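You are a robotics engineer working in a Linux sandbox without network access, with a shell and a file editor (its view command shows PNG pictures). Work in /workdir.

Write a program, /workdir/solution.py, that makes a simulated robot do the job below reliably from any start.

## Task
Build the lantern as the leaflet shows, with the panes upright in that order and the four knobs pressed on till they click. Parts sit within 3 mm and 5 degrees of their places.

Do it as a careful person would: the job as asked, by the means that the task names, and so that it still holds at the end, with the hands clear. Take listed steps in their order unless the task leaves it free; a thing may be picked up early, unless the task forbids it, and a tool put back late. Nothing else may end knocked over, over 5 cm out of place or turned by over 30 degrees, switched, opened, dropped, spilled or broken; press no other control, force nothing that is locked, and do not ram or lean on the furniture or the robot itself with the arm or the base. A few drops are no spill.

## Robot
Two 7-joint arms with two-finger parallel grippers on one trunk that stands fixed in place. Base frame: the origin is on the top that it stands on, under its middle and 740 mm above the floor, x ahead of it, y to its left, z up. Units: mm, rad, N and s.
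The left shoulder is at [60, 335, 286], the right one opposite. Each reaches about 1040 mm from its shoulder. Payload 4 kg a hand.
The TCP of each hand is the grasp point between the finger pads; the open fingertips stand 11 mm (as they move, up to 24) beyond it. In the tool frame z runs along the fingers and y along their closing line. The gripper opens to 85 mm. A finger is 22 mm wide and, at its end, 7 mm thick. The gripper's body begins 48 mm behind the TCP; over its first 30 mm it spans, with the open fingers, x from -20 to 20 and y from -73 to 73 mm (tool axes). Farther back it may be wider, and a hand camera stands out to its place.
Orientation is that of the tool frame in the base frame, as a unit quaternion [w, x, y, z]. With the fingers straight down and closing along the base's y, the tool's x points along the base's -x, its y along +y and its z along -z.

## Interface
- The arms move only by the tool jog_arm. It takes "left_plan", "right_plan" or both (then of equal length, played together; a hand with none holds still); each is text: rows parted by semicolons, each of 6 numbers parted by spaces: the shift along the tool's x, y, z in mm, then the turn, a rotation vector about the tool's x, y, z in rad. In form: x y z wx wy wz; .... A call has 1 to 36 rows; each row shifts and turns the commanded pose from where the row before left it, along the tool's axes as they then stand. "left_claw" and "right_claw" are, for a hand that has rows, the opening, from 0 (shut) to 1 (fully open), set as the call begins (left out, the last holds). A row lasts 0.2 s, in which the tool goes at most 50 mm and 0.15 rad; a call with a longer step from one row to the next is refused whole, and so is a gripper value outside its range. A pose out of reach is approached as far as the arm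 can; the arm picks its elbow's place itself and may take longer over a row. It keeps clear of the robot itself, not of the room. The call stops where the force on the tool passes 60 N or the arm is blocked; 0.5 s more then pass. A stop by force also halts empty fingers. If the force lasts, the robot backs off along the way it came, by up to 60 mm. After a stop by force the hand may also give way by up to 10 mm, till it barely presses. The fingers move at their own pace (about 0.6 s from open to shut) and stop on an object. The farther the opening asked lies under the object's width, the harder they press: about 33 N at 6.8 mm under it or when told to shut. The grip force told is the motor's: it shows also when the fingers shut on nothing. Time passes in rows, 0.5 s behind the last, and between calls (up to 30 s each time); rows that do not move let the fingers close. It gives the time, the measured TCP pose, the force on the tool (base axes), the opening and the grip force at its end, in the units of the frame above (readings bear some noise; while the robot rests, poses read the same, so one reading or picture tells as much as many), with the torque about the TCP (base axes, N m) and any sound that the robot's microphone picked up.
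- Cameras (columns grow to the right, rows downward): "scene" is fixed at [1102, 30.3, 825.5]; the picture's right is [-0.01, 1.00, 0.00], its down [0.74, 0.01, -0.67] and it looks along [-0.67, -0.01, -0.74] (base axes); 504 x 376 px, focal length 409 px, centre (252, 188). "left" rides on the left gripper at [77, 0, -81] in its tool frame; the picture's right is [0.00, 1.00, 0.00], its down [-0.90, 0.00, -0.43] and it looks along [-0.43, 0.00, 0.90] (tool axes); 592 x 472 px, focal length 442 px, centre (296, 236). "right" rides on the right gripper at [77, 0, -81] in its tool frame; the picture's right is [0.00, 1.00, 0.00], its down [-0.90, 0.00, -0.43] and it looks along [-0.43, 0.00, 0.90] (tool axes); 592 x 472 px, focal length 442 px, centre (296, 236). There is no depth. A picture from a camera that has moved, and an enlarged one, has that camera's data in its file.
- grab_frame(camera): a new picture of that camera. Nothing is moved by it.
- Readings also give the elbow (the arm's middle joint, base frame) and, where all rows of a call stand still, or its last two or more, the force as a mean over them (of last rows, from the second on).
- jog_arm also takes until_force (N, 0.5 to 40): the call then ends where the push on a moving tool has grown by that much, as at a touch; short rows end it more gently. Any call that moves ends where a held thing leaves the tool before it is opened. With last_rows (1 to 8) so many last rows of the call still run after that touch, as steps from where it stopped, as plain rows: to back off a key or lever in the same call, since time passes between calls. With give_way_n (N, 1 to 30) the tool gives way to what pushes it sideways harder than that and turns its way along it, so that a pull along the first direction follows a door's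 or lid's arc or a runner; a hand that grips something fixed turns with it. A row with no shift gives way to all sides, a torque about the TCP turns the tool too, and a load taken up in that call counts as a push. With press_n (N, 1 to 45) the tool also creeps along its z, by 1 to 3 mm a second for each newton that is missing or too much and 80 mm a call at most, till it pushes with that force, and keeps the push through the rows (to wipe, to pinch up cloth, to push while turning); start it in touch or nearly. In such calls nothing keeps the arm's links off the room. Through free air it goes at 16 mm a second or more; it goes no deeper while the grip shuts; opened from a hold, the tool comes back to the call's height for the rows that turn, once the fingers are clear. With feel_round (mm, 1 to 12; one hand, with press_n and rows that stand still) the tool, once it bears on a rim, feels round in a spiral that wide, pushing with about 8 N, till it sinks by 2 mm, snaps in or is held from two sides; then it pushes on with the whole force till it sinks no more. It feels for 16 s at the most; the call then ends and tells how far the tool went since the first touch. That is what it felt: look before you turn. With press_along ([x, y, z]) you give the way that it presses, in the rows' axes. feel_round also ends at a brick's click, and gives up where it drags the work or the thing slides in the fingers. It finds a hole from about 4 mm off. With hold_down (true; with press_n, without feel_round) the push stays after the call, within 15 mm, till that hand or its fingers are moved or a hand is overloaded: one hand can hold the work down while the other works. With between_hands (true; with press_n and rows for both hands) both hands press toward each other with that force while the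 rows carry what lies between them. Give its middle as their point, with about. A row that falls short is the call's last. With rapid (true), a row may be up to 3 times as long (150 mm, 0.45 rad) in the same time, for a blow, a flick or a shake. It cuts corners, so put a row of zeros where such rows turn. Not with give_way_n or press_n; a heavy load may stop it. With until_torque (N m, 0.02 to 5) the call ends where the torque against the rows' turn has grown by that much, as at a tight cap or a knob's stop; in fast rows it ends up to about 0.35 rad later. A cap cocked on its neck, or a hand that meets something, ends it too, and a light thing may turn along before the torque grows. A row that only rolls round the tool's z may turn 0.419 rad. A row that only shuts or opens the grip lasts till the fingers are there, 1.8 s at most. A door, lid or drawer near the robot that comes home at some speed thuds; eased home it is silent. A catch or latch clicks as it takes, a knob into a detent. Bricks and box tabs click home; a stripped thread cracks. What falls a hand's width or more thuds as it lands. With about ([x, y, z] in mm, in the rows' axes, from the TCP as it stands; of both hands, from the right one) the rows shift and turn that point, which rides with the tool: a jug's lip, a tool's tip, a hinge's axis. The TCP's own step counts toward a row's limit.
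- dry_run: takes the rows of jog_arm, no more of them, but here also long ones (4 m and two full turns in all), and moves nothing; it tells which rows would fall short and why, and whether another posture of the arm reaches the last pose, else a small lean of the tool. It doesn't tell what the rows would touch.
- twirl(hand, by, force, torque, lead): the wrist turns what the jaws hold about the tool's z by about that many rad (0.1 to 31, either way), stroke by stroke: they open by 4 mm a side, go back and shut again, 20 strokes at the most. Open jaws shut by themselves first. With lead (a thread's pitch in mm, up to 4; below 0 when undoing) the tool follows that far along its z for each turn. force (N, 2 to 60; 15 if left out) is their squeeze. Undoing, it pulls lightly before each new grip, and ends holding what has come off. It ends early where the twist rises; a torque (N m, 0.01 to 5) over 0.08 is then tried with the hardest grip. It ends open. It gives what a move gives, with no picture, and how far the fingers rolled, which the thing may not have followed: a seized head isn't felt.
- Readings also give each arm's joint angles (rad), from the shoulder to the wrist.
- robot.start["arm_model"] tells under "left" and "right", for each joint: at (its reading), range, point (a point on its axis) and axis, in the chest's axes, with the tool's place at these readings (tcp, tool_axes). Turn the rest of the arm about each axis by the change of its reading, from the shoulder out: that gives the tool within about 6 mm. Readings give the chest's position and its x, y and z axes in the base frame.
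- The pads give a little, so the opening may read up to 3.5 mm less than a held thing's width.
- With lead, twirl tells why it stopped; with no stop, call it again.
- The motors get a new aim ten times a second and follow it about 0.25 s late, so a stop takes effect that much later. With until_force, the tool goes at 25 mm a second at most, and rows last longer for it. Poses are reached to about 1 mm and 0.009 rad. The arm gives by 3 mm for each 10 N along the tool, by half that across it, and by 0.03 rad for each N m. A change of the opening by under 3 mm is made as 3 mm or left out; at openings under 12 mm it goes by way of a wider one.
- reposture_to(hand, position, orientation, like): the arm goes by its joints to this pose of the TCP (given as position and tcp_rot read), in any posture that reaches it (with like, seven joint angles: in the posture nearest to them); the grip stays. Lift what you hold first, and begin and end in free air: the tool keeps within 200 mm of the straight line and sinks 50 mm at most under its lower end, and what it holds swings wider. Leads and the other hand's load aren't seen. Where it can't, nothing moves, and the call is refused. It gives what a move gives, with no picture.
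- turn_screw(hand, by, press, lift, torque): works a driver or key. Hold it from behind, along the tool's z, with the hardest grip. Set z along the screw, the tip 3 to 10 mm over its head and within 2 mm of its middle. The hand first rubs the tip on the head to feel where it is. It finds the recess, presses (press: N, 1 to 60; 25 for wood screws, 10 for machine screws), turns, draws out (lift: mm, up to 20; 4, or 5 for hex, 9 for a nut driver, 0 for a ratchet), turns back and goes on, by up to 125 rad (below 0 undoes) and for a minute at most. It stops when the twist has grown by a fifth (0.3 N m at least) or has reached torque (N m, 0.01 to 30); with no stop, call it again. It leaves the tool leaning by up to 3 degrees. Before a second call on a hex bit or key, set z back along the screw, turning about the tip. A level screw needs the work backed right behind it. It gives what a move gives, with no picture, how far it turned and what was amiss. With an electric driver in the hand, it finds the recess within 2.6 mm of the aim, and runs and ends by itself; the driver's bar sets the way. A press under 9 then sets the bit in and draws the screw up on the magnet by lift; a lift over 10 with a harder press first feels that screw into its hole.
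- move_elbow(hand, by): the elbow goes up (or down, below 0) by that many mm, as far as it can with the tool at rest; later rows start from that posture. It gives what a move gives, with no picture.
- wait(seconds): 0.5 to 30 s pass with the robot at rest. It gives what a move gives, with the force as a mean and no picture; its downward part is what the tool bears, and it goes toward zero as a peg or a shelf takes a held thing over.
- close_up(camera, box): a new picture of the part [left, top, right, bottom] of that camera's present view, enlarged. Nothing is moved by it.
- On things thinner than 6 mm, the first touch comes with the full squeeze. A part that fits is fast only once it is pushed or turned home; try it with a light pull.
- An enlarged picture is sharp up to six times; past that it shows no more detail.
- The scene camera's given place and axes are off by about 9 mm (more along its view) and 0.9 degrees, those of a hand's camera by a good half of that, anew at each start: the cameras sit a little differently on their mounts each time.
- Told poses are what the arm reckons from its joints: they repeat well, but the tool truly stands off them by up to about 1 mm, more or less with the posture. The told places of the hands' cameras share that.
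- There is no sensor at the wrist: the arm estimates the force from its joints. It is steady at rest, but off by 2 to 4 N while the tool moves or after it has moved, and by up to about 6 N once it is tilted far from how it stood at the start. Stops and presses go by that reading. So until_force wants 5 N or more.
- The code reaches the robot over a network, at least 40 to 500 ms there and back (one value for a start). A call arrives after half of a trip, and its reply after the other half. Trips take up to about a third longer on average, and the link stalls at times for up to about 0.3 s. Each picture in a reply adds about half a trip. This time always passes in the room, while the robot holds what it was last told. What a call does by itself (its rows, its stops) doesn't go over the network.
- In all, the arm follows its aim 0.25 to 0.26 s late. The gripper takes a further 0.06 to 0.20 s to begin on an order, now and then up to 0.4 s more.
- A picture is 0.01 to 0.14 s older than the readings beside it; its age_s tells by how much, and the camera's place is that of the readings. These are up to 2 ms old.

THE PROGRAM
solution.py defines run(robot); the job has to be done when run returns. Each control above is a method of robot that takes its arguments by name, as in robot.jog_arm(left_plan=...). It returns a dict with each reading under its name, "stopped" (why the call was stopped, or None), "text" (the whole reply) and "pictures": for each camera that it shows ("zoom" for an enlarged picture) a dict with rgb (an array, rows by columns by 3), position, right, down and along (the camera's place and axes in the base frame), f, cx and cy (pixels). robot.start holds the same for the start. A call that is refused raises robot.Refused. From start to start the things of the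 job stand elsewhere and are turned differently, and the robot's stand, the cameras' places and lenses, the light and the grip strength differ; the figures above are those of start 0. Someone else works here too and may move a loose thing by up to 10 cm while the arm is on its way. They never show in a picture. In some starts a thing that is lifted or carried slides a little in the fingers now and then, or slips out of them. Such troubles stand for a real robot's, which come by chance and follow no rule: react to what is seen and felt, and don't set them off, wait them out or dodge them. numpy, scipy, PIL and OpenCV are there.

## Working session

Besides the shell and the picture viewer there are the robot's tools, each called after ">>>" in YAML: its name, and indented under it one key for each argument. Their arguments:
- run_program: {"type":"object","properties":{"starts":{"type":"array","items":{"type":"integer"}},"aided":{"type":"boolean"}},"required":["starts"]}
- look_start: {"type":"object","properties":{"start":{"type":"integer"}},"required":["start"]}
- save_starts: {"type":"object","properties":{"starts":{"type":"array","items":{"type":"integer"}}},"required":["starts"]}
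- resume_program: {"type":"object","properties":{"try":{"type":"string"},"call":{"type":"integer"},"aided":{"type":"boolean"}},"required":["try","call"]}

Start 0 reads:
t: 0.0
left_position: [431.6, 158.6, 338.3]
left_tcp_rot: [0.0, 0.0, 1.0, 0.0]
left_wrist_force: [0.0, 0.0, 0.0]
left_moment: [0.0, 0.0, 0.0]
left_width: 85.3
left_finger_force: 0.1
left_joint angles: [-0.066, 0.305, -0.684, 1.468, 0.192, 1.438, 2.522]
left_elbow: [182.0, 345.2, 688.1]
right_position: [492.5, -229.9, 298.9]
right_tcp_rot: [-0.001, 0.002, 1.0, 0.001]
right_wrist_force: [0.0, 0.0, 0.0]
right_moment: [0.0, 0.0, 0.0]
right_width: 85.3
right_finger_force: 0.1
right_joint angles: [-0.428, 0.545, -1.086, 1.449, 0.48, 1.435, 2.477]
right_elbow: [250.0, -426.9, 648.1]
chest position: [0.0, -0.1, 285.8]
chest axes: [[1.0, -0.0002, 0.0], [0.0002, 1.0, 0.0], [0.0, 0.0, 1.0]]
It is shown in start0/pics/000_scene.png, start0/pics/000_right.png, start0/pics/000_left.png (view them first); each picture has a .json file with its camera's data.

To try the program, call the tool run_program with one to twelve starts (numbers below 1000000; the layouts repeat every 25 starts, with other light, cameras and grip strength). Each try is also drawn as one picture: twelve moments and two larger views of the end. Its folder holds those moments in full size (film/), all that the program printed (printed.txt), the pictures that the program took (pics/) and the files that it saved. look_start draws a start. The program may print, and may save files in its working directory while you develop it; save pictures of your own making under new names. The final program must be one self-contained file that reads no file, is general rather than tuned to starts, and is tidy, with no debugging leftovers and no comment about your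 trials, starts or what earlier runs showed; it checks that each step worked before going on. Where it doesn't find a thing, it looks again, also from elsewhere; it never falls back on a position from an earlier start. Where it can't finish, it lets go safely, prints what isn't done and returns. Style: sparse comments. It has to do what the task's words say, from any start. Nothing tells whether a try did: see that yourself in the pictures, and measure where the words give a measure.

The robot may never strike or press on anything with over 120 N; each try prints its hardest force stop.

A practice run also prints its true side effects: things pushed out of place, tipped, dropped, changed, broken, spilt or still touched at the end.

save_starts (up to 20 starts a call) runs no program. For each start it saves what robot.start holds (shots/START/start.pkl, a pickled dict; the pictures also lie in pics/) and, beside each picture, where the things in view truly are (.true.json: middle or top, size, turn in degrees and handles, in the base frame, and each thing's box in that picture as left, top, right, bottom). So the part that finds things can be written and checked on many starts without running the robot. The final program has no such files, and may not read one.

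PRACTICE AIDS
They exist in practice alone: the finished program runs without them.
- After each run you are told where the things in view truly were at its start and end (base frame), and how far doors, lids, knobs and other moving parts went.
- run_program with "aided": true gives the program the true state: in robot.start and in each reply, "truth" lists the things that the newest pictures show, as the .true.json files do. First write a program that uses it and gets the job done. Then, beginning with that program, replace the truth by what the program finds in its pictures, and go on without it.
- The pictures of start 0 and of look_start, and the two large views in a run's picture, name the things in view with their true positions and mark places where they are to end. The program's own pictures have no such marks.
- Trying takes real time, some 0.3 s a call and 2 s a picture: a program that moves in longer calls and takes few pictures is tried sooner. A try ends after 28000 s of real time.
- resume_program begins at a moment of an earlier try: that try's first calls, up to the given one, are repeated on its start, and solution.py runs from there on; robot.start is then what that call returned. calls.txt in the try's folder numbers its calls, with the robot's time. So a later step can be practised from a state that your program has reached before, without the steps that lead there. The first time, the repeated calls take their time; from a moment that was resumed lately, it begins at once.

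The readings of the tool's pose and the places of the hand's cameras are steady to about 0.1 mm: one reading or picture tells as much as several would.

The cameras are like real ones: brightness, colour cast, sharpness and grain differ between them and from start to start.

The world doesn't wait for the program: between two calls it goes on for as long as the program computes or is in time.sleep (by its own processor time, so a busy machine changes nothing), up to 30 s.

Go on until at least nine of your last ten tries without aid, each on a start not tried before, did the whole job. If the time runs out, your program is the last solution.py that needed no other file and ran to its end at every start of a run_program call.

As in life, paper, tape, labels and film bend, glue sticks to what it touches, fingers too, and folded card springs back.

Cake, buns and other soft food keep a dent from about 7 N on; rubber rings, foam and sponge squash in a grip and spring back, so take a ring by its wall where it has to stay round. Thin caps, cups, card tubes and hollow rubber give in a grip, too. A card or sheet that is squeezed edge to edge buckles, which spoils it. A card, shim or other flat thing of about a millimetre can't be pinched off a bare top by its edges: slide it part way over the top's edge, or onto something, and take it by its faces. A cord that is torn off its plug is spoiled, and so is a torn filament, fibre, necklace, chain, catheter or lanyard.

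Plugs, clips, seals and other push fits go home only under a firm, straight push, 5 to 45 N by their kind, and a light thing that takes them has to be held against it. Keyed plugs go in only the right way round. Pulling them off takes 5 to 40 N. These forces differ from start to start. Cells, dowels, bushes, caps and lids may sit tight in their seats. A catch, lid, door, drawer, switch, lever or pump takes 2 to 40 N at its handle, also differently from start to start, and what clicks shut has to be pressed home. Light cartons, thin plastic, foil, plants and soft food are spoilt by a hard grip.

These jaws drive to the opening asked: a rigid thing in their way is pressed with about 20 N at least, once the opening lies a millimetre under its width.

```bash
cd /workdir; ls -laR . | head -50; cat start0/pics/*.json; nproc; free -g
```

```text
.:
total 16
drwxr-xr-x  4 agent agent 4096 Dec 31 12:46 .
drwxr-xr-x 22 root  root  4096 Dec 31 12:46 ..
drwxr-xr-x  2 agent agent 4096 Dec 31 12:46 pics
drwxr-xr-x  3 agent agent 4096 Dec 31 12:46 start0

./pics:
total 8
drwxr-xr-x 2 agent agent 4096 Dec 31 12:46 .
drwxr-xr-x 4 agent agent 4096 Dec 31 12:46 ..

./start0:
total 12
drwxr-xr-x 3 agent agent 4096 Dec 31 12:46 .
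drwxr-xr-x 4 agent agent 4096 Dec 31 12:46 ..
drwxr-xr-x 2 agent agent 4096 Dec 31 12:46 pics

./start0/pics:
total 1248
drwxr-xr-x 2 agent agent   4096 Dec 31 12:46 .
drwxr-xr-x 3 agent agent   4096 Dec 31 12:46 ..
-rw-r--r-- 1 agent agent    189 Jan  1  1970 000_left.json
-rw-r--r-- 1 agent agent 459430 Jan  1  1970 000_left.png
-rw-r--r-- 1 agent agent    194 Jan  1  1970 000_right.json
-rw-r--r-- 1 agent agent 400147 Jan  1  1970 000_right.png
-rw-r--r-- 1 agent agent    194 Jan  1  1970 000_scene.json
-rw-r--r-- 1 agent agent 390499 Jan  1  1970 000_scene.png
{"position": [354.5, 158.0, 419.7], "right": [-0.0003, 1.0, 0.0], "down": [0.9019, 0.0002, 0.4319], "along": [0.4319, 0.0001, -0.9019], "f": 442.3, "cx": 296.0, "cy": 236.0, "age_s": 0.048}{"position": [416.5, -230.0, 380.3], "right": [0.0034, 1.0, 0.0004], "down": [0.9024, -0.0032, 0.4308], "along": [0.4307, -0.0011, -0.9025], "f": 442.3, "cx": 296.0, "cy": 236.0, "age_s": 0.048}{"position": [1102.0, 30.3, 825.5], "right": [-0.014, 0.9999, 0.0], "down": [0.7425, 0.0104, -0.6697], "along": [-0.6697, -0.0094, -0.7426], "f": 408.6, "cx": 252.0, "cy": 188.0, "age_s": 0.022}2
               total        used        free      shared  buff/cache   available
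Mem:               3           0           3           0           0           3
Swap:              0           0           0
```

View /workdir/start0/pics/000_scene.png

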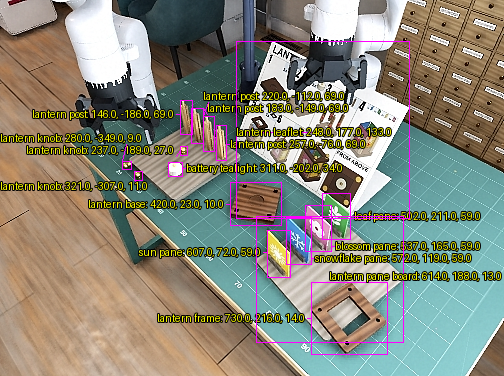

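View /workdir/start0/pics/000_right.png

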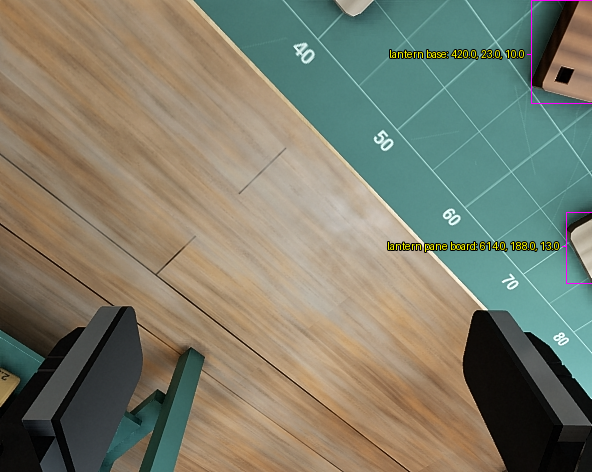

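View /workdir/start0/pics/000_left.png

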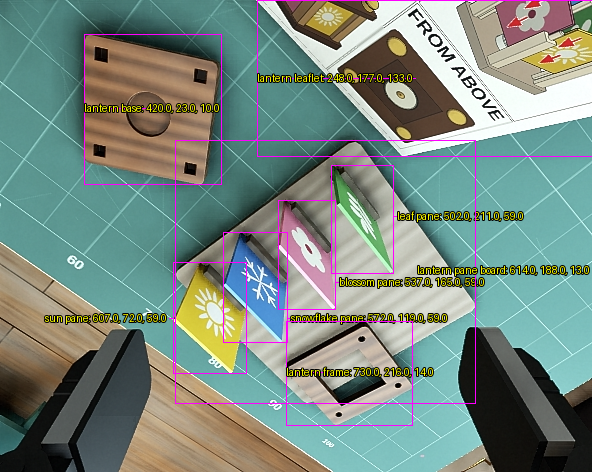

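>>> save_starts:
  starts: [0,1,2,3,4,5,6,7,8,9,10,11,12]

```text
shots/0: start.pkl, pics/000_scene.true.json, pics/000_right.true.json, pics/000_left.true.json
shots/1: start.pkl, pics/000_scene.true.json, pics/000_right.true.json, pics/000_left.true.json
shots/2: start.pkl, pics/000_scene.true.json, pics/000_right.true.json, pics/000_left.true.json
shots/3: start.pkl, pics/000_scene.true.json, pics/000_right.true.json, pics/000_left.true.json
shots/4: start.pkl, pics/000_scene.true.json, pics/000_right.true.json, pics/000_left.true.json
shots/5: start.pkl, pics/000_scene.true.json, pics/000_right.true.json, pics/000_left.true.json
shots/6: start.pkl, pics/000_scene.true.json, pics/000_right.true.json, pics/000_left.true.json
shots/7: start.pkl, pics/000_scene.true.json, pics/000_right.true.json, pics/000_left.true.json
shots/8: start.pkl, pics/000_scene.true.json, pics/000_right.true.json, pics/000_left.true.json
shots/9: start.pkl, pics/000_scene.true.json, pics/000_right.true.json, pics/000_left.true.json
shots/10: start.pkl, pics/000_scene.true.json, pics/000_right.true.json, pics/000_left.true.json
shots/11: start.pkl, pics/000_scene.true.json, pics/000_right.true.json, pics/000_left.true.json
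shots/12: start.pkl, pics/000_scene.true.json, pics/000_right.true.json, pics/000_left.true.json
```

>>> save_starts:
  starts: [13,14,15,16,17,18,19,20,21,22,23,24,25,26]

```text
shots/13: start.pkl, pics/000_scene.true.json, pics/000_right.true.json, pics/000_left.true.json
shots/14: start.pkl, pics/000_scene.true.json, pics/000_right.true.json, pics/000_left.true.json
shots/15: start.pkl, pics/000_scene.true.json, pics/000_right.true.json, pics/000_left.true.json
shots/16: start.pkl, pics/000_scene.true.json, pics/000_right.true.json, pics/000_left.true.json
shots/17: start.pkl, pics/000_scene.true.json, pics/000_right.true.json, pics/000_left.true.json
shots/18: start.pkl, pics/000_scene.true.json, pics/000_right.true.json, pics/000_left.true.json
shots/19: start.pkl, pics/000_scene.true.json, pics/000_right.true.json, pics/000_left.true.json
shots/20: start.pkl, pics/000_scene.true.json, pics/000_right.true.json, pics/000_left.true.json
shots/21: start.pkl, pics/000_scene.true.json, pics/000_right.true.json, pics/000_left.true.json
shots/22: start.pkl, pics/000_scene.true.json, pics/000_right.true.json, pics/000_left.true.json
shots/23: start.pkl, pics/000_scene.true.json, pics/000_right.true.json, pics/000_left.true.json
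shots/24: start.pkl, pics/000_scene.true.json, pics/000_right.true.json, pics/000_left.true.json
shots/25: start.pkl, pics/000_scene.true.json, pics/000_right.true.json, pics/000_left.true.json
shots/26: start.pkl, pics/000_scene.true.json, pics/000_right.true.json, pics/000_left.true.json
```

```bash
cd /workdir; ls -R shots/0; cat shots/0/pics/000_scene.true.json; echo; python3 -c "
import pickle
d=pickle.load(open('shots/0/start.pkl','rb'))
for k,v in d.items():
    if k!='pictures': print(k,repr(v))
for k,v in d['pictures'].items(): print(k,{a:(b if a!='rgb' else b.shape) for a,b in v.items()})
"; python3 -V; pip list 2>/dev/null
```

```text
shots/0:
pics
start.pkl

shots/0/pics:
000_left.json
000_left.png
000_left.true.json
000_right.json
000_right.png
000_right.true.json
000_scene.json
000_scene.png
000_scene.true.json
{"time_s": 0.0, "things": [{"name": "lantern base", "centre": [420.0, 23.0, 10.0], "size": [112.0, 112.0, 20.0], "yaw": 78.0, "tilt": 0, "foot_top_z": [0.0, 20.0], "box": [230, 182, 281, 225]}, {"name": "battery tealight", "centre": [311.0, -202.0, 34.0], "size": [37.0, 37.0, 35.0], "yaw": 131.0, "tilt": 0, "foot_top_z": [16.0, 51.0], "box": [168, 162, 182, 176]}, {"name": "lantern post", "centre": [146.0, -186.0, 69.0], "size": [16.0, 16.0, 130.0], "yaw": 45.0, "tilt": 0, "foot_top_z": [4.0, 134.0], "box": [180, 100, 192, 134]}, {"name": "lantern post", "centre": [183.0, -149.0, 69.0], "size": [16.0, 16.0, 130.0], "yaw": 45.0, "tilt": 0, "foot_top_z": [4.0, 134.0], "box": [191, 108, 203, 143]}, {"name": "lantern post", "centre": [220.0, -112.0, 69.0], "size": [16.0, 16.0, 130.0], "yaw": 45.0, "tilt": 0, "foot_top_z": [4.0, 134.0], "box": [203, 116, 214, 151]}, {"name": "lantern post", "centre": [257.0, -76.0, 69.0], "size": [16.0, 16.0, 130.0], "yaw":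 45.0, "tilt": 0, "foot_top_z": [4.0, 134.0], "box": [216, 125, 226, 160]}, {"name": "blossom pane", "centre": [537.0, 165.0, 59.0], "size": [75.0, 3.0, 99.0], "yaw": 37.0, "tilt": 2, "foot_top_z": [9.0, 108.0], "box": [305, 205, 331, 251]}, {"name": "sun pane", "centre": [607.0, 72.0, 59.0], "size": [75.0, 3.0, 99.0], "yaw": 37.0, "tilt": 2, "foot_top_z": [9.0, 108.0], "box": [267, 230, 290, 277]}, {"name": "leaf pane", "centre": [502.0, 211.0, 59.0], "size": [75.0, 3.0, 99.0], "yaw": 37.0, "tilt": 2, "foot_top_z": [9.0, 108.0], "box": [322, 193, 350, 239]}, {"name": "snowflake pane", "centre": [572.0, 119.0, 59.0], "size": [75.0, 3.0, 99.0], "yaw": 37.0, "tilt": 2, "foot_top_z": [9.0, 108.0], "box": [286, 217, 311, 264]}, {"name": "lantern frame", "centre": [730.0, 216.0, 14.0], "size": [112.0, 112.0, 10.0], "yaw": 124.0, "tilt": 0, "foot_top_z": [9.0, 19.0], "box": [311, 282, 387, 354]}, {"name": "lantern knob", "centre": [321.0, -307.0, 11.0], "size": [20.0, 20.0, 22.0], "yaw": -20.0, "tilt": 0, "foot_top_z": [0.0, 22.0], "box": [134, 171, 142, 180]}, {"name": "lantern knob", "centre": [237.0, -189.0, 27.0], "size": [20.0, 20.0, 22.0], "yaw": -164.0, "tilt": 0, "foot_top_z": [16.0, 38.0], "box": [180, 146, 187, 155]}, {"name": "lantern knob", "centre": [280.0, -349.0, 9.0], "size": [20.0, 20.0, 22.0], "yaw": 47.0, "tilt": 85, "foot_top_z": [-3.0, 22.0], "box": [122, 161, 131, 169]}, {"name": "lantern leaflet", "centre": [248.0, 177.0, 133.0], "size": [420.0, 193.0, 265.0], "yaw": 45.0, "tilt": 0, "foot_top_z": [0.0, 265.0], "box": [236, 41, 409, 218]}, {"name": "lantern pane board", "centre": [614.0, 188.0, 13.0], "size": [240.0, 240.0, 25.0], "yaw": 37.0, "tilt": 0, "foot_top_z": [0.0, 25.0], "box": [256, 216, 403, 342]}]}
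stopped None
text 't: 0.0\nleft_position: [431.6, 158.6, 338.3]\nleft_tcp_rot: [0.0, 0.0, 1.0, 0.0]\nleft_wrist_force: [0.0, 0.0, 0.0]\nleft_moment: [0.0, 0.0, 0.0]\nleft_width: 85.3\nleft_finger_force: 0.1\nleft_joint angles: [-0.066, 0.305, -0.684, 1.468, 0.192, 1.438, 2.522]\nleft_elbow: [182.0, 345.2, 688.1]\nright_position: [492.5, -229.9, 298.9]\nright_tcp_rot: [-0.001, 0.002, 1.0, 0.001]\nright_wrist_force: [0.0, 0.0, 0.0]\nright_moment: [0.0, 0.0, 0.0]\nright_width: 85.3\nright_finger_force: 0.1\nright_joint angles: [-0.428, 0.545, -1.086, 1.449, 0.48, 1.435, 2.477]\nright_elbow: [250.0, -426.9, 648.1]\nchest position: [0.0, -0.1, 285.8]\nchest axes: [[1.0, -0.0002, 0.0], [0.0002, 1.0, 0.0], [0.0, 0.0, 1.0]]'
t 0.0
left_position [431.6, 158.6, 338.3]
left_tcp_rot [0.0, 0.0, 1.0, 0.0]
left_wrist_force [0.0, 0.0, 0.0]
left_moment [0.0, 0.0, 0.0]
left_width 85.3
left_finger_force 0.1
left_joint angles [-0.066, 0.305, -0.684, 1.468, 0.192, 1.438, 2.522]
left_elbow [182.0, 345.2, 688.1]
right_position [492.5, -229.9, 298.9]
right_tcp_rot [-0.001, 0.002, 1.0, 0.001]
right_wrist_force [0.0, 0.0, 0.0]
right_moment [0.0, 0.0, 0.0]
right_width 85.3
right_finger_force 0.1
right_joint angles [-0.428, 0.545, -1.086, 1.449, 0.48, 1.435, 2.477]
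right_elbow [250.0, -426.9, 648.1]
chest position [0.0, -0.1, 285.8]
chest axes [[1.0, -0.0002, 0.0], [0.0002, 1.0, 0.0], [0.0, 0.0, 1.0]]
arm_model {'left': {'at': [-0.06702, 0.30473, -0.68417, 1.4673, 0.19286, 1.4378, 2.52165], 'range': [[-3.05433, 3.05433], [-2.19911, 2.19911], [-3.05433, 3.05433], [0.03491, 2.53073], [-3.05433, 3.05433], [-2.04204, 2.04204], [-3.05433, 3.05433]], 'point': [[60.0, 330.0, -128.3], [59.6, 335.4, 0.0], [122.2, 346.0, 200.7], [181.7, 345.0, 402.6], [346.3, 219.8, 376.2], [431.6, 158.6, 362.1], [431.5, 158.5, 194.6]], 'axis': [[0.0, 0.0, -1.0], [-0.067, 0.9978, 0.0], [0.2993, 0.0201, 0.9539], [0.5497, 0.8136, -0.1896], [0.8067, -0.5759, -0.1328], [0.5811, 0.8138, 0.0003], [0.0, 0.0004, -1.0]], 'slides': [False, False, False, False, False, False, False], 'tcp': [431.5, 158.6, 52.6], 'tool_axes': [[-1.0, 0.0001, 0.0], [0.0001, 1.0, 0.0004], [0.0, 0.0004, -1.0]]}, 'right': {'at': [-0.42761, 0.54542, -1.08525, 1.44932, 0.47997, 1.43379, 2.4768], 'range': [[-3.05433, 3.05433], [-2.19911, 2.19911], [-3.05433, 3.05433], [0.03491, 2.53073], [-3.05433, 3.05433], [-2.04204, 2.04204], [-3.05433, 3.05433]], 'point': [[60.0, -330.0, -128.3], [57.8, -334.9, 0.0], [154.4, -386.0, 179.9], [250.6, -426.5, 362.7], [410.4, -295.0, 337.1], [493.1, -230.4, 322.6], [492.8, -230.0, 155.2]], 'axis': [[0.0, 0.0, 1.0], [0.4148, 0.9099, 0.0], [-0.472, 0.2152, -0.8549], [-0.4945, 0.7382, 0.4588], [-0.7817, -0.6085, 0.1367], [-0.6141, 0.7892, 0.0016], [0.0011, -0.0012, 1.0]], 'slides': [False, False, False, False, False, False, False], 'tcp': [492.6, -229.9, 13.1], 'tool_axes': [[-1.0, 0.0036, 0.0011], [0.0036, 1.0, 0.0012], [-0.0011, 0.0012, -1.0]]}}
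scene {'position': array([1102. ,   30.3,  825.5]), 'right': array([-0.014 ,  0.9999,  0.    ]), 'down': array([ 0.7425,  0.0104, -0.6697]), 'along': array([-0.6697, -0.0094, -0.7426]), 'f': 408.6, 'cx': 252.0, 'cy': 188.0, 'age_s': 0.022, 'rgb': (376, 504, 3)}
right {'position': array([ 416.5, -230. ,  380.3]), 'right': array([3.4e-03, 1.0e+00, 4.0e-04]), 'down': array([ 0.9024, -0.0032,  0.4308]), 'along': array([ 0.4307, -0.0011, -0.9025]), 'f': 442.3, 'cx': 296.0, 'cy': 236.0, 'age_s': 0.048, 'rgb': (472, 592, 3)}
left {'position': array([354.5, 158. , 419.7]), 'right': array([-3.e-04,  1.e+00,  0.e+00]), 'down': array([9.019e-01, 2.000e-04, 4.319e-01]), 'along': array([ 4.319e-01,  1.000e-04, -9.019e-01]), 'f': 442.3, 'cx': 296.0, 'cy': 236.0, 'age_s': 0.048, 'rgb': (472, 592, 3)}
Python 3.13.15
```

```bash
cd /workdir; mkdir -p v; python3 -c "
import cv2,numpy as np,pickle
print(cv2.__version__)
import scipy; print(scipy.__version__)
for g in range(3):
    ims=[]
    for s in range(g*9,g*9+9):
        d=pickle.load(open(f'shots/{s}/start.pkl','rb'))
        im=d['pictures']['scene']['rgb'][:,:,::-1].copy()
        print(s,im.shape,d['pictures']['scene']['position'],d['pictures']['scene']['f'],d['pictures']['left']['f'],d['pictures']['left']['rgb'].shape,d['left_position'],d['right_position'],d['chest position'])
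        im=cv2.resize(im,(504,376))
        cv2.putText(im,str(s),(5,25),0,1,(0,0,255),2)
        ims.append(im)
    cv2.imwrite(f'v/sc{g}.png',np.vstack([np.hstack(ims[i*3:i*3+3]) for i in range(3)]))
"
```

```text
4.12.0
1.16.1
0 (376, 504, 3) [1102.    30.3  825.5] 408.6 442.3 (472, 592, 3) [431.6, 158.6, 338.3] [492.5, -229.9, 298.9] [0.0, -0.1, 285.8]
1 (376, 504, 3) [1094.2 -723.1  652.8] 454.9 442.3 (472, 592, 3) [543.1, 24.6, 308.0] [434.5, -528.5, 318.0] [-0.0, 0.1, 285.7]
2 (376, 504, 3) [1031.4 -757.8  692.3] 414.8 442.3 (472, 592, 3) [543.1, 7.8, 333.7] [415.5, -351.5, 319.7] [0.2, 0.1, 285.8]
3 (376, 504, 3) [1166.8   29.1  745.3] 413.8 442.3 (472, 592, 3) [460.0, 289.0, 290.0] [521.8, -151.6, 241.8] [-0.1, 0.0, 285.7]
4 (376, 504, 3) [1069.8 -764.3  780.3] 475.4 442.3 (472, 592, 3) [375.7, -19.5, 269.3] [505.9, -557.4, 246.5] [0.1, -0.1, 286.1]
5 (376, 504, 3) [1077.5   53.4  846.3] 407.3 442.3 (472, 592, 3) [400.6, 225.2, 299.6] [499.1, -335.7, 244.2] [-0.2, -0.0, 285.8]
6 (376, 504, 3) [1584.7   50.3  900.1] 516.5 442.3 (472, 592, 3) [461.3, 287.3, 331.5] [432.0, -158.7, 298.7] [-0.1, 0.1, 286.0]
7 (376, 504, 3) [996.9 139.2 888.8] 395.7 442.3 (472, 592, 3) [528.8, 359.7, 261.6] [445.6, -114.4, 334.2] [-0.1, -0.2, 285.6]
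8 (376, 504, 3) [1128.6   92.   786.3] 445.3 442.3 (472, 592, 3) [428.7, 165.5, 318.1] [427.9, -169.7, 268.2] [0.2, -0.1, 285.8]
9 (376, 504, 3) [1134.7 -689.2  645.4] 424.9 442.3 (472, 592, 3) [375.6, -10.9, 260.4] [492.9, -531.3, 307.0] [-0.1, -0.0, 285.7]
10 (376, 504, 3) [1197.6 -497.9  772.4] 408.1 442.3 (472, 592, 3) [542.1, 35.5, 285.7] [513.1, -520.0, 250.3] [-0.1, 0.0, 285.8]
11 (376, 504, 3) [1303.7 -782.   990.5] 516.5 442.3 (472, 592, 3) [543.4, -10.1, 293.2] [464.9, -402.7, 306.4] [-0.0, -0.0, 285.8]
12 (376, 504, 3) [1095.4 -690.   715.3] 482.7 442.3 (472, 592, 3) [542.7, 25.6, 333.9] [467.5, -389.5, 277.0] [0.1, 0.2, 285.7]
13 (376, 504, 3) [1155.8  159.   812.9] 425.9 442.3 (472, 592, 3) [494.2, 225.7, 284.7] [435.6, -146.8, 293.5] [0.2, -0.1, 285.8]
14 (376, 504, 3) [1089.4  130.8  862.1] 380.3 442.3 (472, 592, 3) [498.4, 216.8, 310.4] [422.4, -181.5, 259.2] [0.1, -0.0, 285.9]
15 (376, 504, 3) [991.7  54.  901.3] 478.1 442.3 (472, 592, 3) [401.7, 223.3, 298.2] [429.3, -165.3, 268.3] [-0.1, 0.1, 285.9]
16 (376, 504, 3) [1145.1 -732.2  682.2] 483.3 442.3 (472, 592, 3) [376.2, 6.0, 253.4] [475.2, -583.4, 282.3] [0.0, -0.0, 285.6]
17 (376, 504, 3) [1085.3 -705.4 1209.3] 516.5 442.3 (472, 592, 3) [543.0, 17.6, 300.3] [413.3, -512.0, 348.8] [0.0, -0.0, 285.8]
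18 (376, 504, 3) [1018.7 -555.5  849.1] 382.6 442.3 (472, 592, 3) [543.5, 3.7, 329.6] [474.5, -522.5, 257.1] [0.0, -0.0, 285.6]
19 (376, 504, 3) [1037.4 -590.7  881.8] 438.3 442.3 (472, 592, 3) [543.8, -9.3, 333.7] [521.1, -523.5, 276.3] [-0.1, 0.0, 285.8]
20 (376, 504, 3) [ 977.8 -655.   814.3] 457.1 442.3 (472, 592, 3) [543.3, -1.6, 308.9] [439.2, -554.1, 326.3] [0.0, -0.1, 285.6]
21 (376, 504, 3) [1454.1  160.9  933.4] 516.5 442.3 (472, 592, 3) [500.3, 211.9, 267.3] [436.7, -143.7, 291.9] [-0.0, 0.1, 285.7]
22 (376, 504, 3) [1273.7 -608.5 1074.4] 516.5 442.3 (472, 592, 3) [541.1, 51.7, 326.0] [437.1, -449.6, 286.8] [-0.2, 0.1, 285.9]
23 (376, 504, 3) [1198.   -69.7  709.2] 437.5 442.3 (472, 592, 3) [440.4, 133.0, 345.6] [487.9, -239.7, 257.3] [-0.1, 0.2, 285.8]
24 (376, 504, 3) [1201.9 -660.   649.8] 474.1 442.3 (472, 592, 3) [541.9, -40.0, 335.9] [461.6, -423.2, 311.8] [0.0, -0.1, 285.8]
25 (376, 504, 3) [1257.7   48.5  625.4] 446.2 442.3 (472, 592, 3) [438.3, 138.8, 305.9] [412.3, -203.2, 337.2] [0.0, -0.0, 285.8]
26 (376, 504, 3) [1030.8 -512.1  864.6] 391.3 442.3 (472, 592, 3) [374.1, -34.7, 267.4] [458.5, -511.2, 328.5] [-0.0, -0.1, 285.8]
```

View /workdir/v/sc0.png

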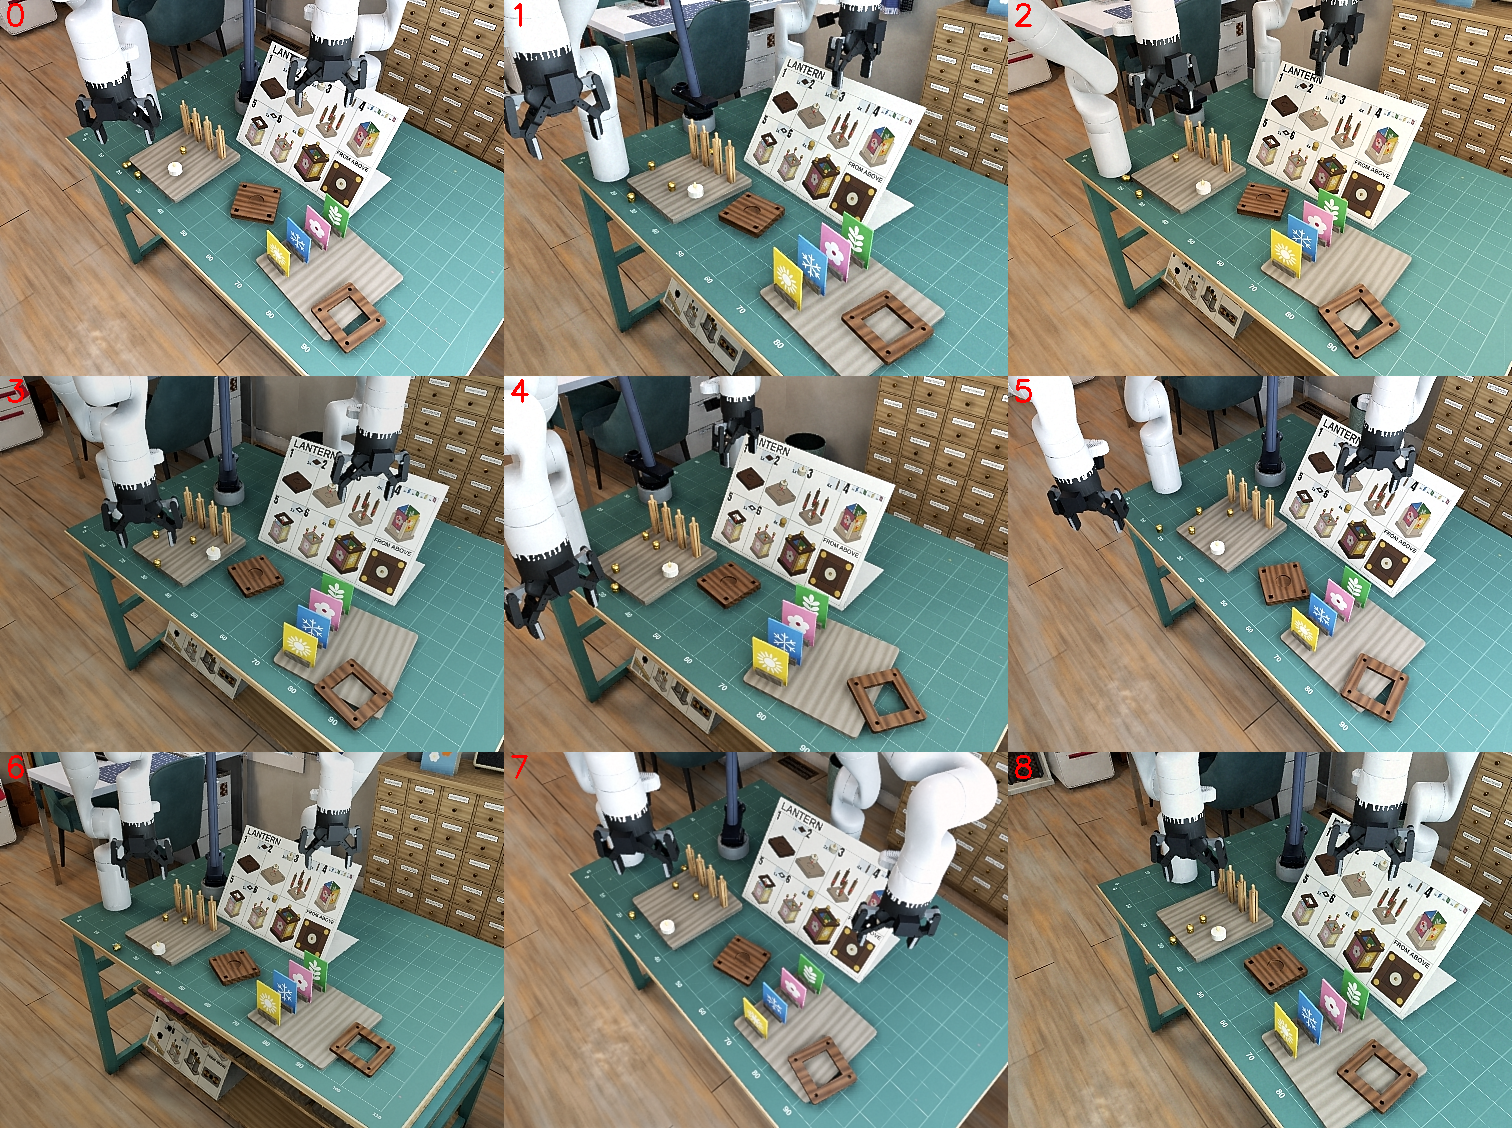

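```bash
cd /workdir; cat > tr.py <<'E'
import json,pickle,numpy as np
def truth(s):
    out=[]
    for c in ('scene','left','right'):
        for t in json.load(open(f'shots/{s}/pics/000_{c}.true.json'))['things']:
            if not any(o['name']==t['name'] and o['centre']==t['centre'] for o in out): out.append(t)
    return out
if __name__=='__main__':
  for s in range(27):
    T=truth(s)
    def f(n): return ' '.join('(%d,%d,%d y%d%s)'%(*t['centre'],t['yaw'],' T%d'%t['tilt'] if t['tilt']>3 else '') for t in T if n in t['name'])
    P=[t for t in T if 'post' in t['name']]
    print(s,'base',f('base'),'tea',f('tea'),'frame',f('frame'),'leafl',f('leaflet'),'\n   knobs',f('knob'),'\n   posts',P[0]['centre'][:2],P[-1]['centre'][:2],P[0]['yaw'],'sun',f('sun'),'leaf',f('leaf p'),[t['name'] for t in T if not any(k in t['name'] for k in('lantern','pane','tea'))])
E
python3 tr.py
```

```text
0 base (420,23,10 y78) tea (311,-202,34 y131) frame (730,216,14 y124) leafl (248,177,133 y45) 
   knobs (321,-307,11 y-20) (237,-189,27 y-164) (280,-349,9 y47 T85) 
   posts [146.0, -186.0] [257.0, -76.0] 45.0 sun (607,72,59 y37) leaf (502,211,59 y37) []
1 base (458,-179,10 y12) tea (313,-233,34 y106) frame (851,-214,14 y81) leafl (467,53,133 y-3) 
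   knobs (213,-354,11 y-135) (141,-252,27 y-143) (259,-266,27 y-160) 
   posts [172.0, -135.0] [328.0, -135.0] 0.0 sun (691,-297,59 y-5) leaf (707,-124,59 y-5) []
2 base (485,-158,10 y27) tea (343,-237,34 y-92) frame (854,-296,13 y74 T6) leafl (533,41,133 y0) 
   knobs (136,-340,9 y130 T85) (180,-199,27 y-159) (224,-358,11 y165) 
   posts [172.0, -135.0] [250.0, -210.0] 0.0 sun (672,-296,59 y3) leaf (664,-122,59 y3) []
3 base (391,67,10 y25) tea (313,-43,34 y-25) frame (741,243,14 y35) leafl (299,303,133 y48) 
   knobs (221,-210,27 y-47) (253,-102,27 y28) (346,-190,27 y-56) 
   posts [146.0, -115.0] [257.0, -5.0] 45.0 sun (656,144,59 y54) leaf (516,247,59 y54) []
4 base (460,-156,10 y-7) tea (328,-223,34 y-142) frame (905,-196,12 y-32 T6) leafl (500,50,133 y0) 
   knobs (173,-174,27 y123) (226,-182,27 y-38) (265,-342,11 y48) (224,-308,27 y20) 
   posts [172.0, -135.0] [328.0, -135.0] 0.0 sun (708,-301,59 y10) leaf (680,-129,59 y10) []
5 base (444,59,10 y16) tea (346,-123,34 y-55) frame (708,264,14 y153) leafl (249,253,133 y45) 
   knobs (271,-305,11 y-109) (206,-198,27 y134) (207,-106,27 y-73) (286,-205,27 y158) 
   posts [146.0, -107.0] [247.0, 12.0] 50.0 sun (608,110,59 y46) leaf (482,230,59 y46) []
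6 base (439,56,10 y22) tea (362,-160,34 y-72) frame (758,343,11 y-45 T6) leafl (229,217,133 y45) 
   knobs (326,-285,9 y47 T86) (196,-155,27 y134) (216,-93,27 y137) 
   posts [146.0, -115.0] [255.0, -113.0] 45.0 sun (646,135,59 y42) leaf (530,264,59 y42) []
7 base (433,69,10 y61) tea (350,-143,34 y38) frame (703,267,14 y121) leafl  
   knobs (198,-149,27 y-158) (111,-141,11 y92) (236,-83,27 y180) (308,-255,11 y-53) 
   posts [142.0, -106.0] [256.0, 0.0] 43.0 sun (617,116,59 y45) leaf (493,238,59 y45) []
8 base (411,3,10 y43) tea (328,-154,34 y-16) frame (660,234,14 y140) leafl (296,210,133 y45) 
   knobs (356,-267,11 y169) (281,-207,27 y26) (323,-230,27 y-135) 
   posts [146.0, -186.0] [255.0, -184.0] 45.0 sun (618,50,59 y41) leaf (505,182,59 y41) []
9 base (478,-180,10 y-20) tea (429,-263,13 y-45 T135) frame (848,-269,14 y-95) leafl (477,54,133 y1) 
   knobs (198,-263,27 y68) (214,-201,27 y43) (265,-199,27 y-103) 
   posts [172.0, -135.0] [250.0, -210.0] 0.0 sun (658,-288,59 y-16) leaf (707,-121,59 y-16) []
10 base (514,-168,10 y24) tea (358,-348,24 y-175 T35) frame (902,-171,14 y-9) leafl (550,50,133 y0) 
   knobs (197,-306,27 y36) (266,-349,11 y6) (241,-218,27 y110) 
   posts [222.0, -135.0] [300.0, -210.0] 0.0 sun (739,-298,59 y8) leaf (716,-125,59 y8) []
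11 base (513,-196,10 y2) tea (322,-243,34 y-82) frame (837,-309,14 y50) leafl (518,53,133 y4) 
   knobs (151,-198,27 y-74) (259,-350,11 y104) (146,-297,27 y-115) 
   posts [172.0, -135.0] [328.0, -135.0] 0.0 sun (686,-296,59 y-3) leaf (695,-122,59 y-3) []
12 base (462,-153,10 y-14) tea (376,-268,25 y-165 T40) frame (849,-150,14 y-38) leafl (445,41,133 y-3) 
   knobs (274,-276,27 y-75) (217,-209,27 y137) (178,-47,11 y-109) 
   posts [172.0, -135.0] [250.0, -210.0] 0.0 sun (707,-303,59 y3) leaf (696,-130,59 y3) []
13 base (391,61,10 y17) tea (293,-106,34 y26) frame (713,312,14 y6) leafl  
   knobs (288,-233,27 y27) (179,-272,9 y159 T85) (372,-201,11 y-175) (339,-221,11 y-43) 
   posts [146.0, -115.0] [257.0, -5.0] 45.0 sun (621,107,59 y34) leaf (524,251,59 y34) []
14 base (476,80,10 y75) tea (324,-93,34 y22) frame (768,255,14 y-31) leafl  
   knobs (220,-169,27 y-91) (267,-302,11 y-109) (169,-149,27 y-143) 
   posts [146.0, -115.0] [255.0, -113.0] 45.0 sun (662,141,59 y53) leaf (523,245,59 y53) []
15 base (415,83,10 y52) tea (282,-57,34 y-70) frame (632,288,14 y-104) leafl (254,242,133 y44) 
   knobs (367,-199,11 y2) (311,-225,27 y-47) (204,-123,27 y122) (102,-69,11 y1) 
   posts [146.0, -115.0] [257.0, -5.0] 45.0 sun (621,126,59 y50) leaf (488,238,59 y50) []
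16 base (527,-220,10 y-36) tea (346,-265,34 y-157) frame (860,-183,14 y-107) leafl (475,33,133 y-1) 
   knobs (218,-309,27 y17) (256,-168,27 y-179) (214,-359,11 y-35) 
   posts [172.0, -135.0] [250.0, -210.0] 0.0 sun (684,-305,59 y-4) leaf (697,-131,59 y-4) []
17 base (522,-218,10 y9) tea (351,-260,34 y-51) frame (867,-287,13 y172 T8) leafl (477,53,133 y0) 
   knobs (169,-32,9 y45 T85) (176,-294,27 y178) (133,-58,11 y-77) 
   posts [172.0, -135.0] [328.0, -135.0] 0.0 sun (673,-307,59 y7) leaf (654,-134,59 y7) []
18 base (529,-217,10 y-16) tea (347,-304,34 y-14) frame (822,-285,14 y33) leafl (480,45,133 y2) 
   knobs (242,-198,27 y43) (231,-308,27 y-103) 
   posts [172.0, -135.0] [328.0, -135.0] 0.0 sun (672,-285,59 y-5) leaf (686,-111,59 y-5) []
19 base (533,-196,10 y-34) tea (428,-215,24 y7 T34) frame (895,-180,14 y-128) leafl (546,50,133 y-1) 
   knobs (255,-264,27 y121) (291,-316,27 y20) (210,-178,27 y-132) 
   posts [222.0, -135.0] [378.0, -135.0] 0.0 sun (753,-287,59 y1) leaf (750,-114,59 y1) []
20 base (472,-206,10 y-4) tea (380,-205,24 y136 T34) frame (801,-190,14 y9) leafl (477,50,133 y0) 
   knobs (96,-216,11 y-39 T148) (270,-261,27 y-155) (253,-213,27 y169) 
   posts [177.0, -128.0] [333.0, -137.0] -3.0 sun (673,-280,59 y-5) leaf (689,-106,59 y-5) []
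21 base (407,101,10 y39) tea (317,-101,34 y-109) frame (754,239,14 y112) leafl  
   knobs (260,-127,27 y26) (278,-275,11 y164) (278,-183,27 y3) (325,-250,11 y-165) 
   posts [146.0, -115.0] [257.0, -5.0] 45.0 sun (612,115,59 y37) leaf (508,254,59 y37) []
22 base (534,-175,10 y-12) tea (395,-179,18 y92 T90) frame (841,-151,14 y1) leafl (500,50,133 y0) 
   knobs (148,-162,27 y-149) (198,-193,27 y170) (236,-349,11 y-60) (59,-239,9 y-102 T86) 
   posts [175.0, -117.0] [331.0, -119.0] -1.0 sun (705,-290,59 y-1) leaf (707,-116,59 y-1) []
23 base (420,-32,10 y43) tea (317,-154,34 y-103) frame (732,169,14 y-108) leafl (249,162,133 y45) 
   knobs (152,-337,9 y-41 T86) (284,-280,27 y-1) (344,-301,11 y14) (102,-162,27 y120) 
   posts [142.0, -171.0] [253.0, -62.0] 44.0 sun (611,46,59 y38) leaf (503,182,59 y38) []
24 base (485,-166,10 y7) tea (343,-306,34 y13) frame (866,-177,14 y-73) leafl (500,50,133 y0) 
   knobs (81,-204,11 y-31 T152) (163,-266,27 y-22) (257,-341,11 y-158) (178,-388,9 y-26 T86) 
   posts [172.0, -135.0] [328.0, -135.0] 0.0 sun (717,-300,59 y8) leaf (692,-128,59 y8) []
25 base (420,23,10 y78) tea (311,-202,34 y131) frame (729,216,14 y124) leafl (248,177,133 y45) 
   knobs (321,-307,11 y-20) (237,-189,27 y-164) (280,-349,9 y47 T85) 
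   posts [146.0, -186.0] [257.0, -76.0] 45.0 sun (607,73,59 y37) leaf (502,211,59 y37) []
26 base (458,-179,10 y12) tea (313,-233,34 y106) frame (851,-214,14 y81) leafl (467,53,133 y-3) 
   knobs (213,-354,11 y-135) (141,-252,27 y-143) (259,-266,27 y-160) 
   posts [172.0, -135.0] [250.0, -210.0] 0.0 sun (691,-297,59 y-5) leaf (707,-124,59 y-5) []
```

View /workdir/v/sc1.png

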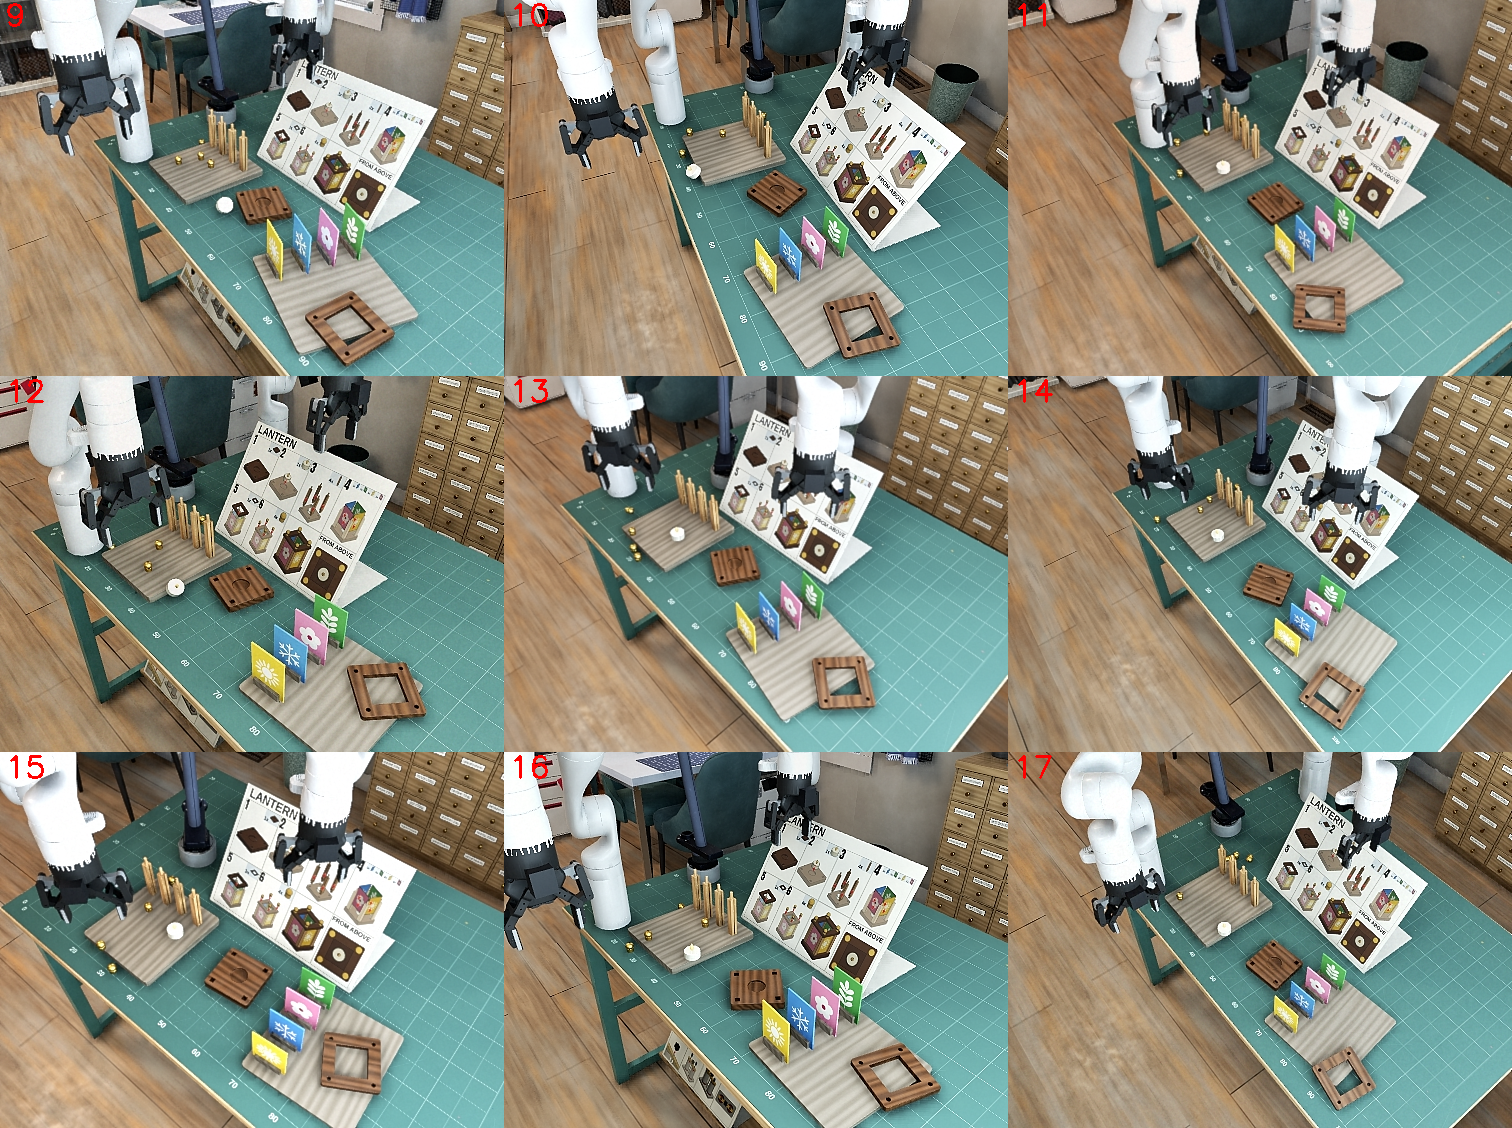

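```bash
cd /workdir; cat > lib0.py <<'E'
import numpy as np, cv2, pickle, json
from scipy.spatial.transform import Rotation as Rot
def q2R(q): return Rot.from_quat([q[1],q[2],q[3],q[0]]).as_matrix()
def down(yaw, pitch=0):
    return Rot.from_euler('z',yaw,degrees=True).as_matrix()@np.diag([-1.,1,-1])@Rot.from_euler('y',pitch,degrees=True).as_matrix()
class B:
    def __init__(s,robot): s.r=robot; s.last=robot.start; s.n=0
    def pose(s,h): return np.array(s.last[h+'_position']),q2R(s.last[h+'_tcp_rot'])
    def rows(s,p0,R0,p,R,step=40,astep=.14):
        rv=Rot.from_matrix(R0.T@R).as_rotvec(); d=np.array(p,float)-p0
        n=int(max(1,np.ceil(np.linalg.norm(d)/step),np.ceil(np.linalg.norm(rv)/astep)))
        out=[]
        for i in range(n):
            Ri=R0@Rot.from_rotvec(rv*i/n).as_matrix()
            out.append(np.r_[Ri.T@d/n,rv/n])
        return out
    def jog(s,h,rows,**k):
        if 'claw' in k: k[h+'_claw']=k.pop('claw')
        k[h+'_plan']='; '.join(' '.join('%.5f'%v for v in r) for r in rows)
        s.last=s.r.jog_arm(**k); return s.last
    def go(s,h,p,R=None,step=40,**k):
        p0,R0=s.pose(h)
        if R is None: R=R0
        rows=s.rows(p0,R0,p,R,step)
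        for i in range(0,len(rows),36): r=s.jog(h,rows[i:i+36],**k)
        p1,R1=s.pose(h)
        print('go',h,np.round(p,1),'err',np.round(p1-p,2),np.round(Rot.from_matrix(R.T@R1).as_rotvec(),4),r['stopped'],'t',r['t'],'F',r[h+'_wrist_force'],'w',r[h+'_width'],list(r['pictures']))
        return r
    def save(s,name,r):
        pickle.dump(r,open(name+'.pkl','wb'))
E
cat lib0.py > solution.py; cat >> solution.py <<'E'
def run(robot):
    b=B(robot)
    print(robot.start.get('truth'))
    r=b.go('left',[430,330,380],down(0)); print(r['text'])
    r=robot.close_up(camera='scene',box=[230,35,420,225]); print(r['text']); print(r.keys())
    # leaflet
    n=np.array([np.cos(np.radians(135)),np.sin(np.radians(135)),0])
    b.go('right',np.array([248,177,0])-n*230+[0,0,300],down(100,-20))
    b.go('right',np.array([248,177,0])-n*260+[0,0,260],down(135,-30))
    r=robot.grab_frame(camera='right'); print(r['text']); b.save('leaf',r)
    for i,box in enumerate([[0,60,296,296],[296,60,592,296],[0,200,296,436],[296,200,592,436]]):
        b.save('leaf%d'%i,robot.close_up(camera='right',box=box))
    b.go('right',[420,23,200],down(78,0))
    b.go('right',[420,23,110],down(78,0))
    b.save('base',robot.grab_frame(camera='right'))
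    b.save('basez',robot.close_up(camera='right',box=[148,80,444,316]))
    b.go('right',[420,23,220],down(78,0))
    b.go('right',[260,-130,190],down(90,0))
    b.save('posts',robot.grab_frame(camera='right'))
    b.go('right',[300,-250,180],down(0,0))
    b.go('right',[300,-202,90],down(0,0))
    b.save('tea',robot.grab_frame(camera='right'))
    b.go('right',[300,-328,70],down(0,0))
    b.save('knob',robot.grab_frame(camera='right'))
    b.save('knobz',robot.close_up(camera='right',box=[148,118,444,354]))
    b.go('left',[540,150,300],down(0))
    b.go('left',[540,150,190],down(0))
    b.save('panes',robot.grab_frame(camera='left'))
    b.go('left',[730,216,190],down(34))
    b.go('left',[730,216,120],down(34))
    b.save('frame',robot.grab_frame(camera='left'))
E
```

```text
(no output)
```

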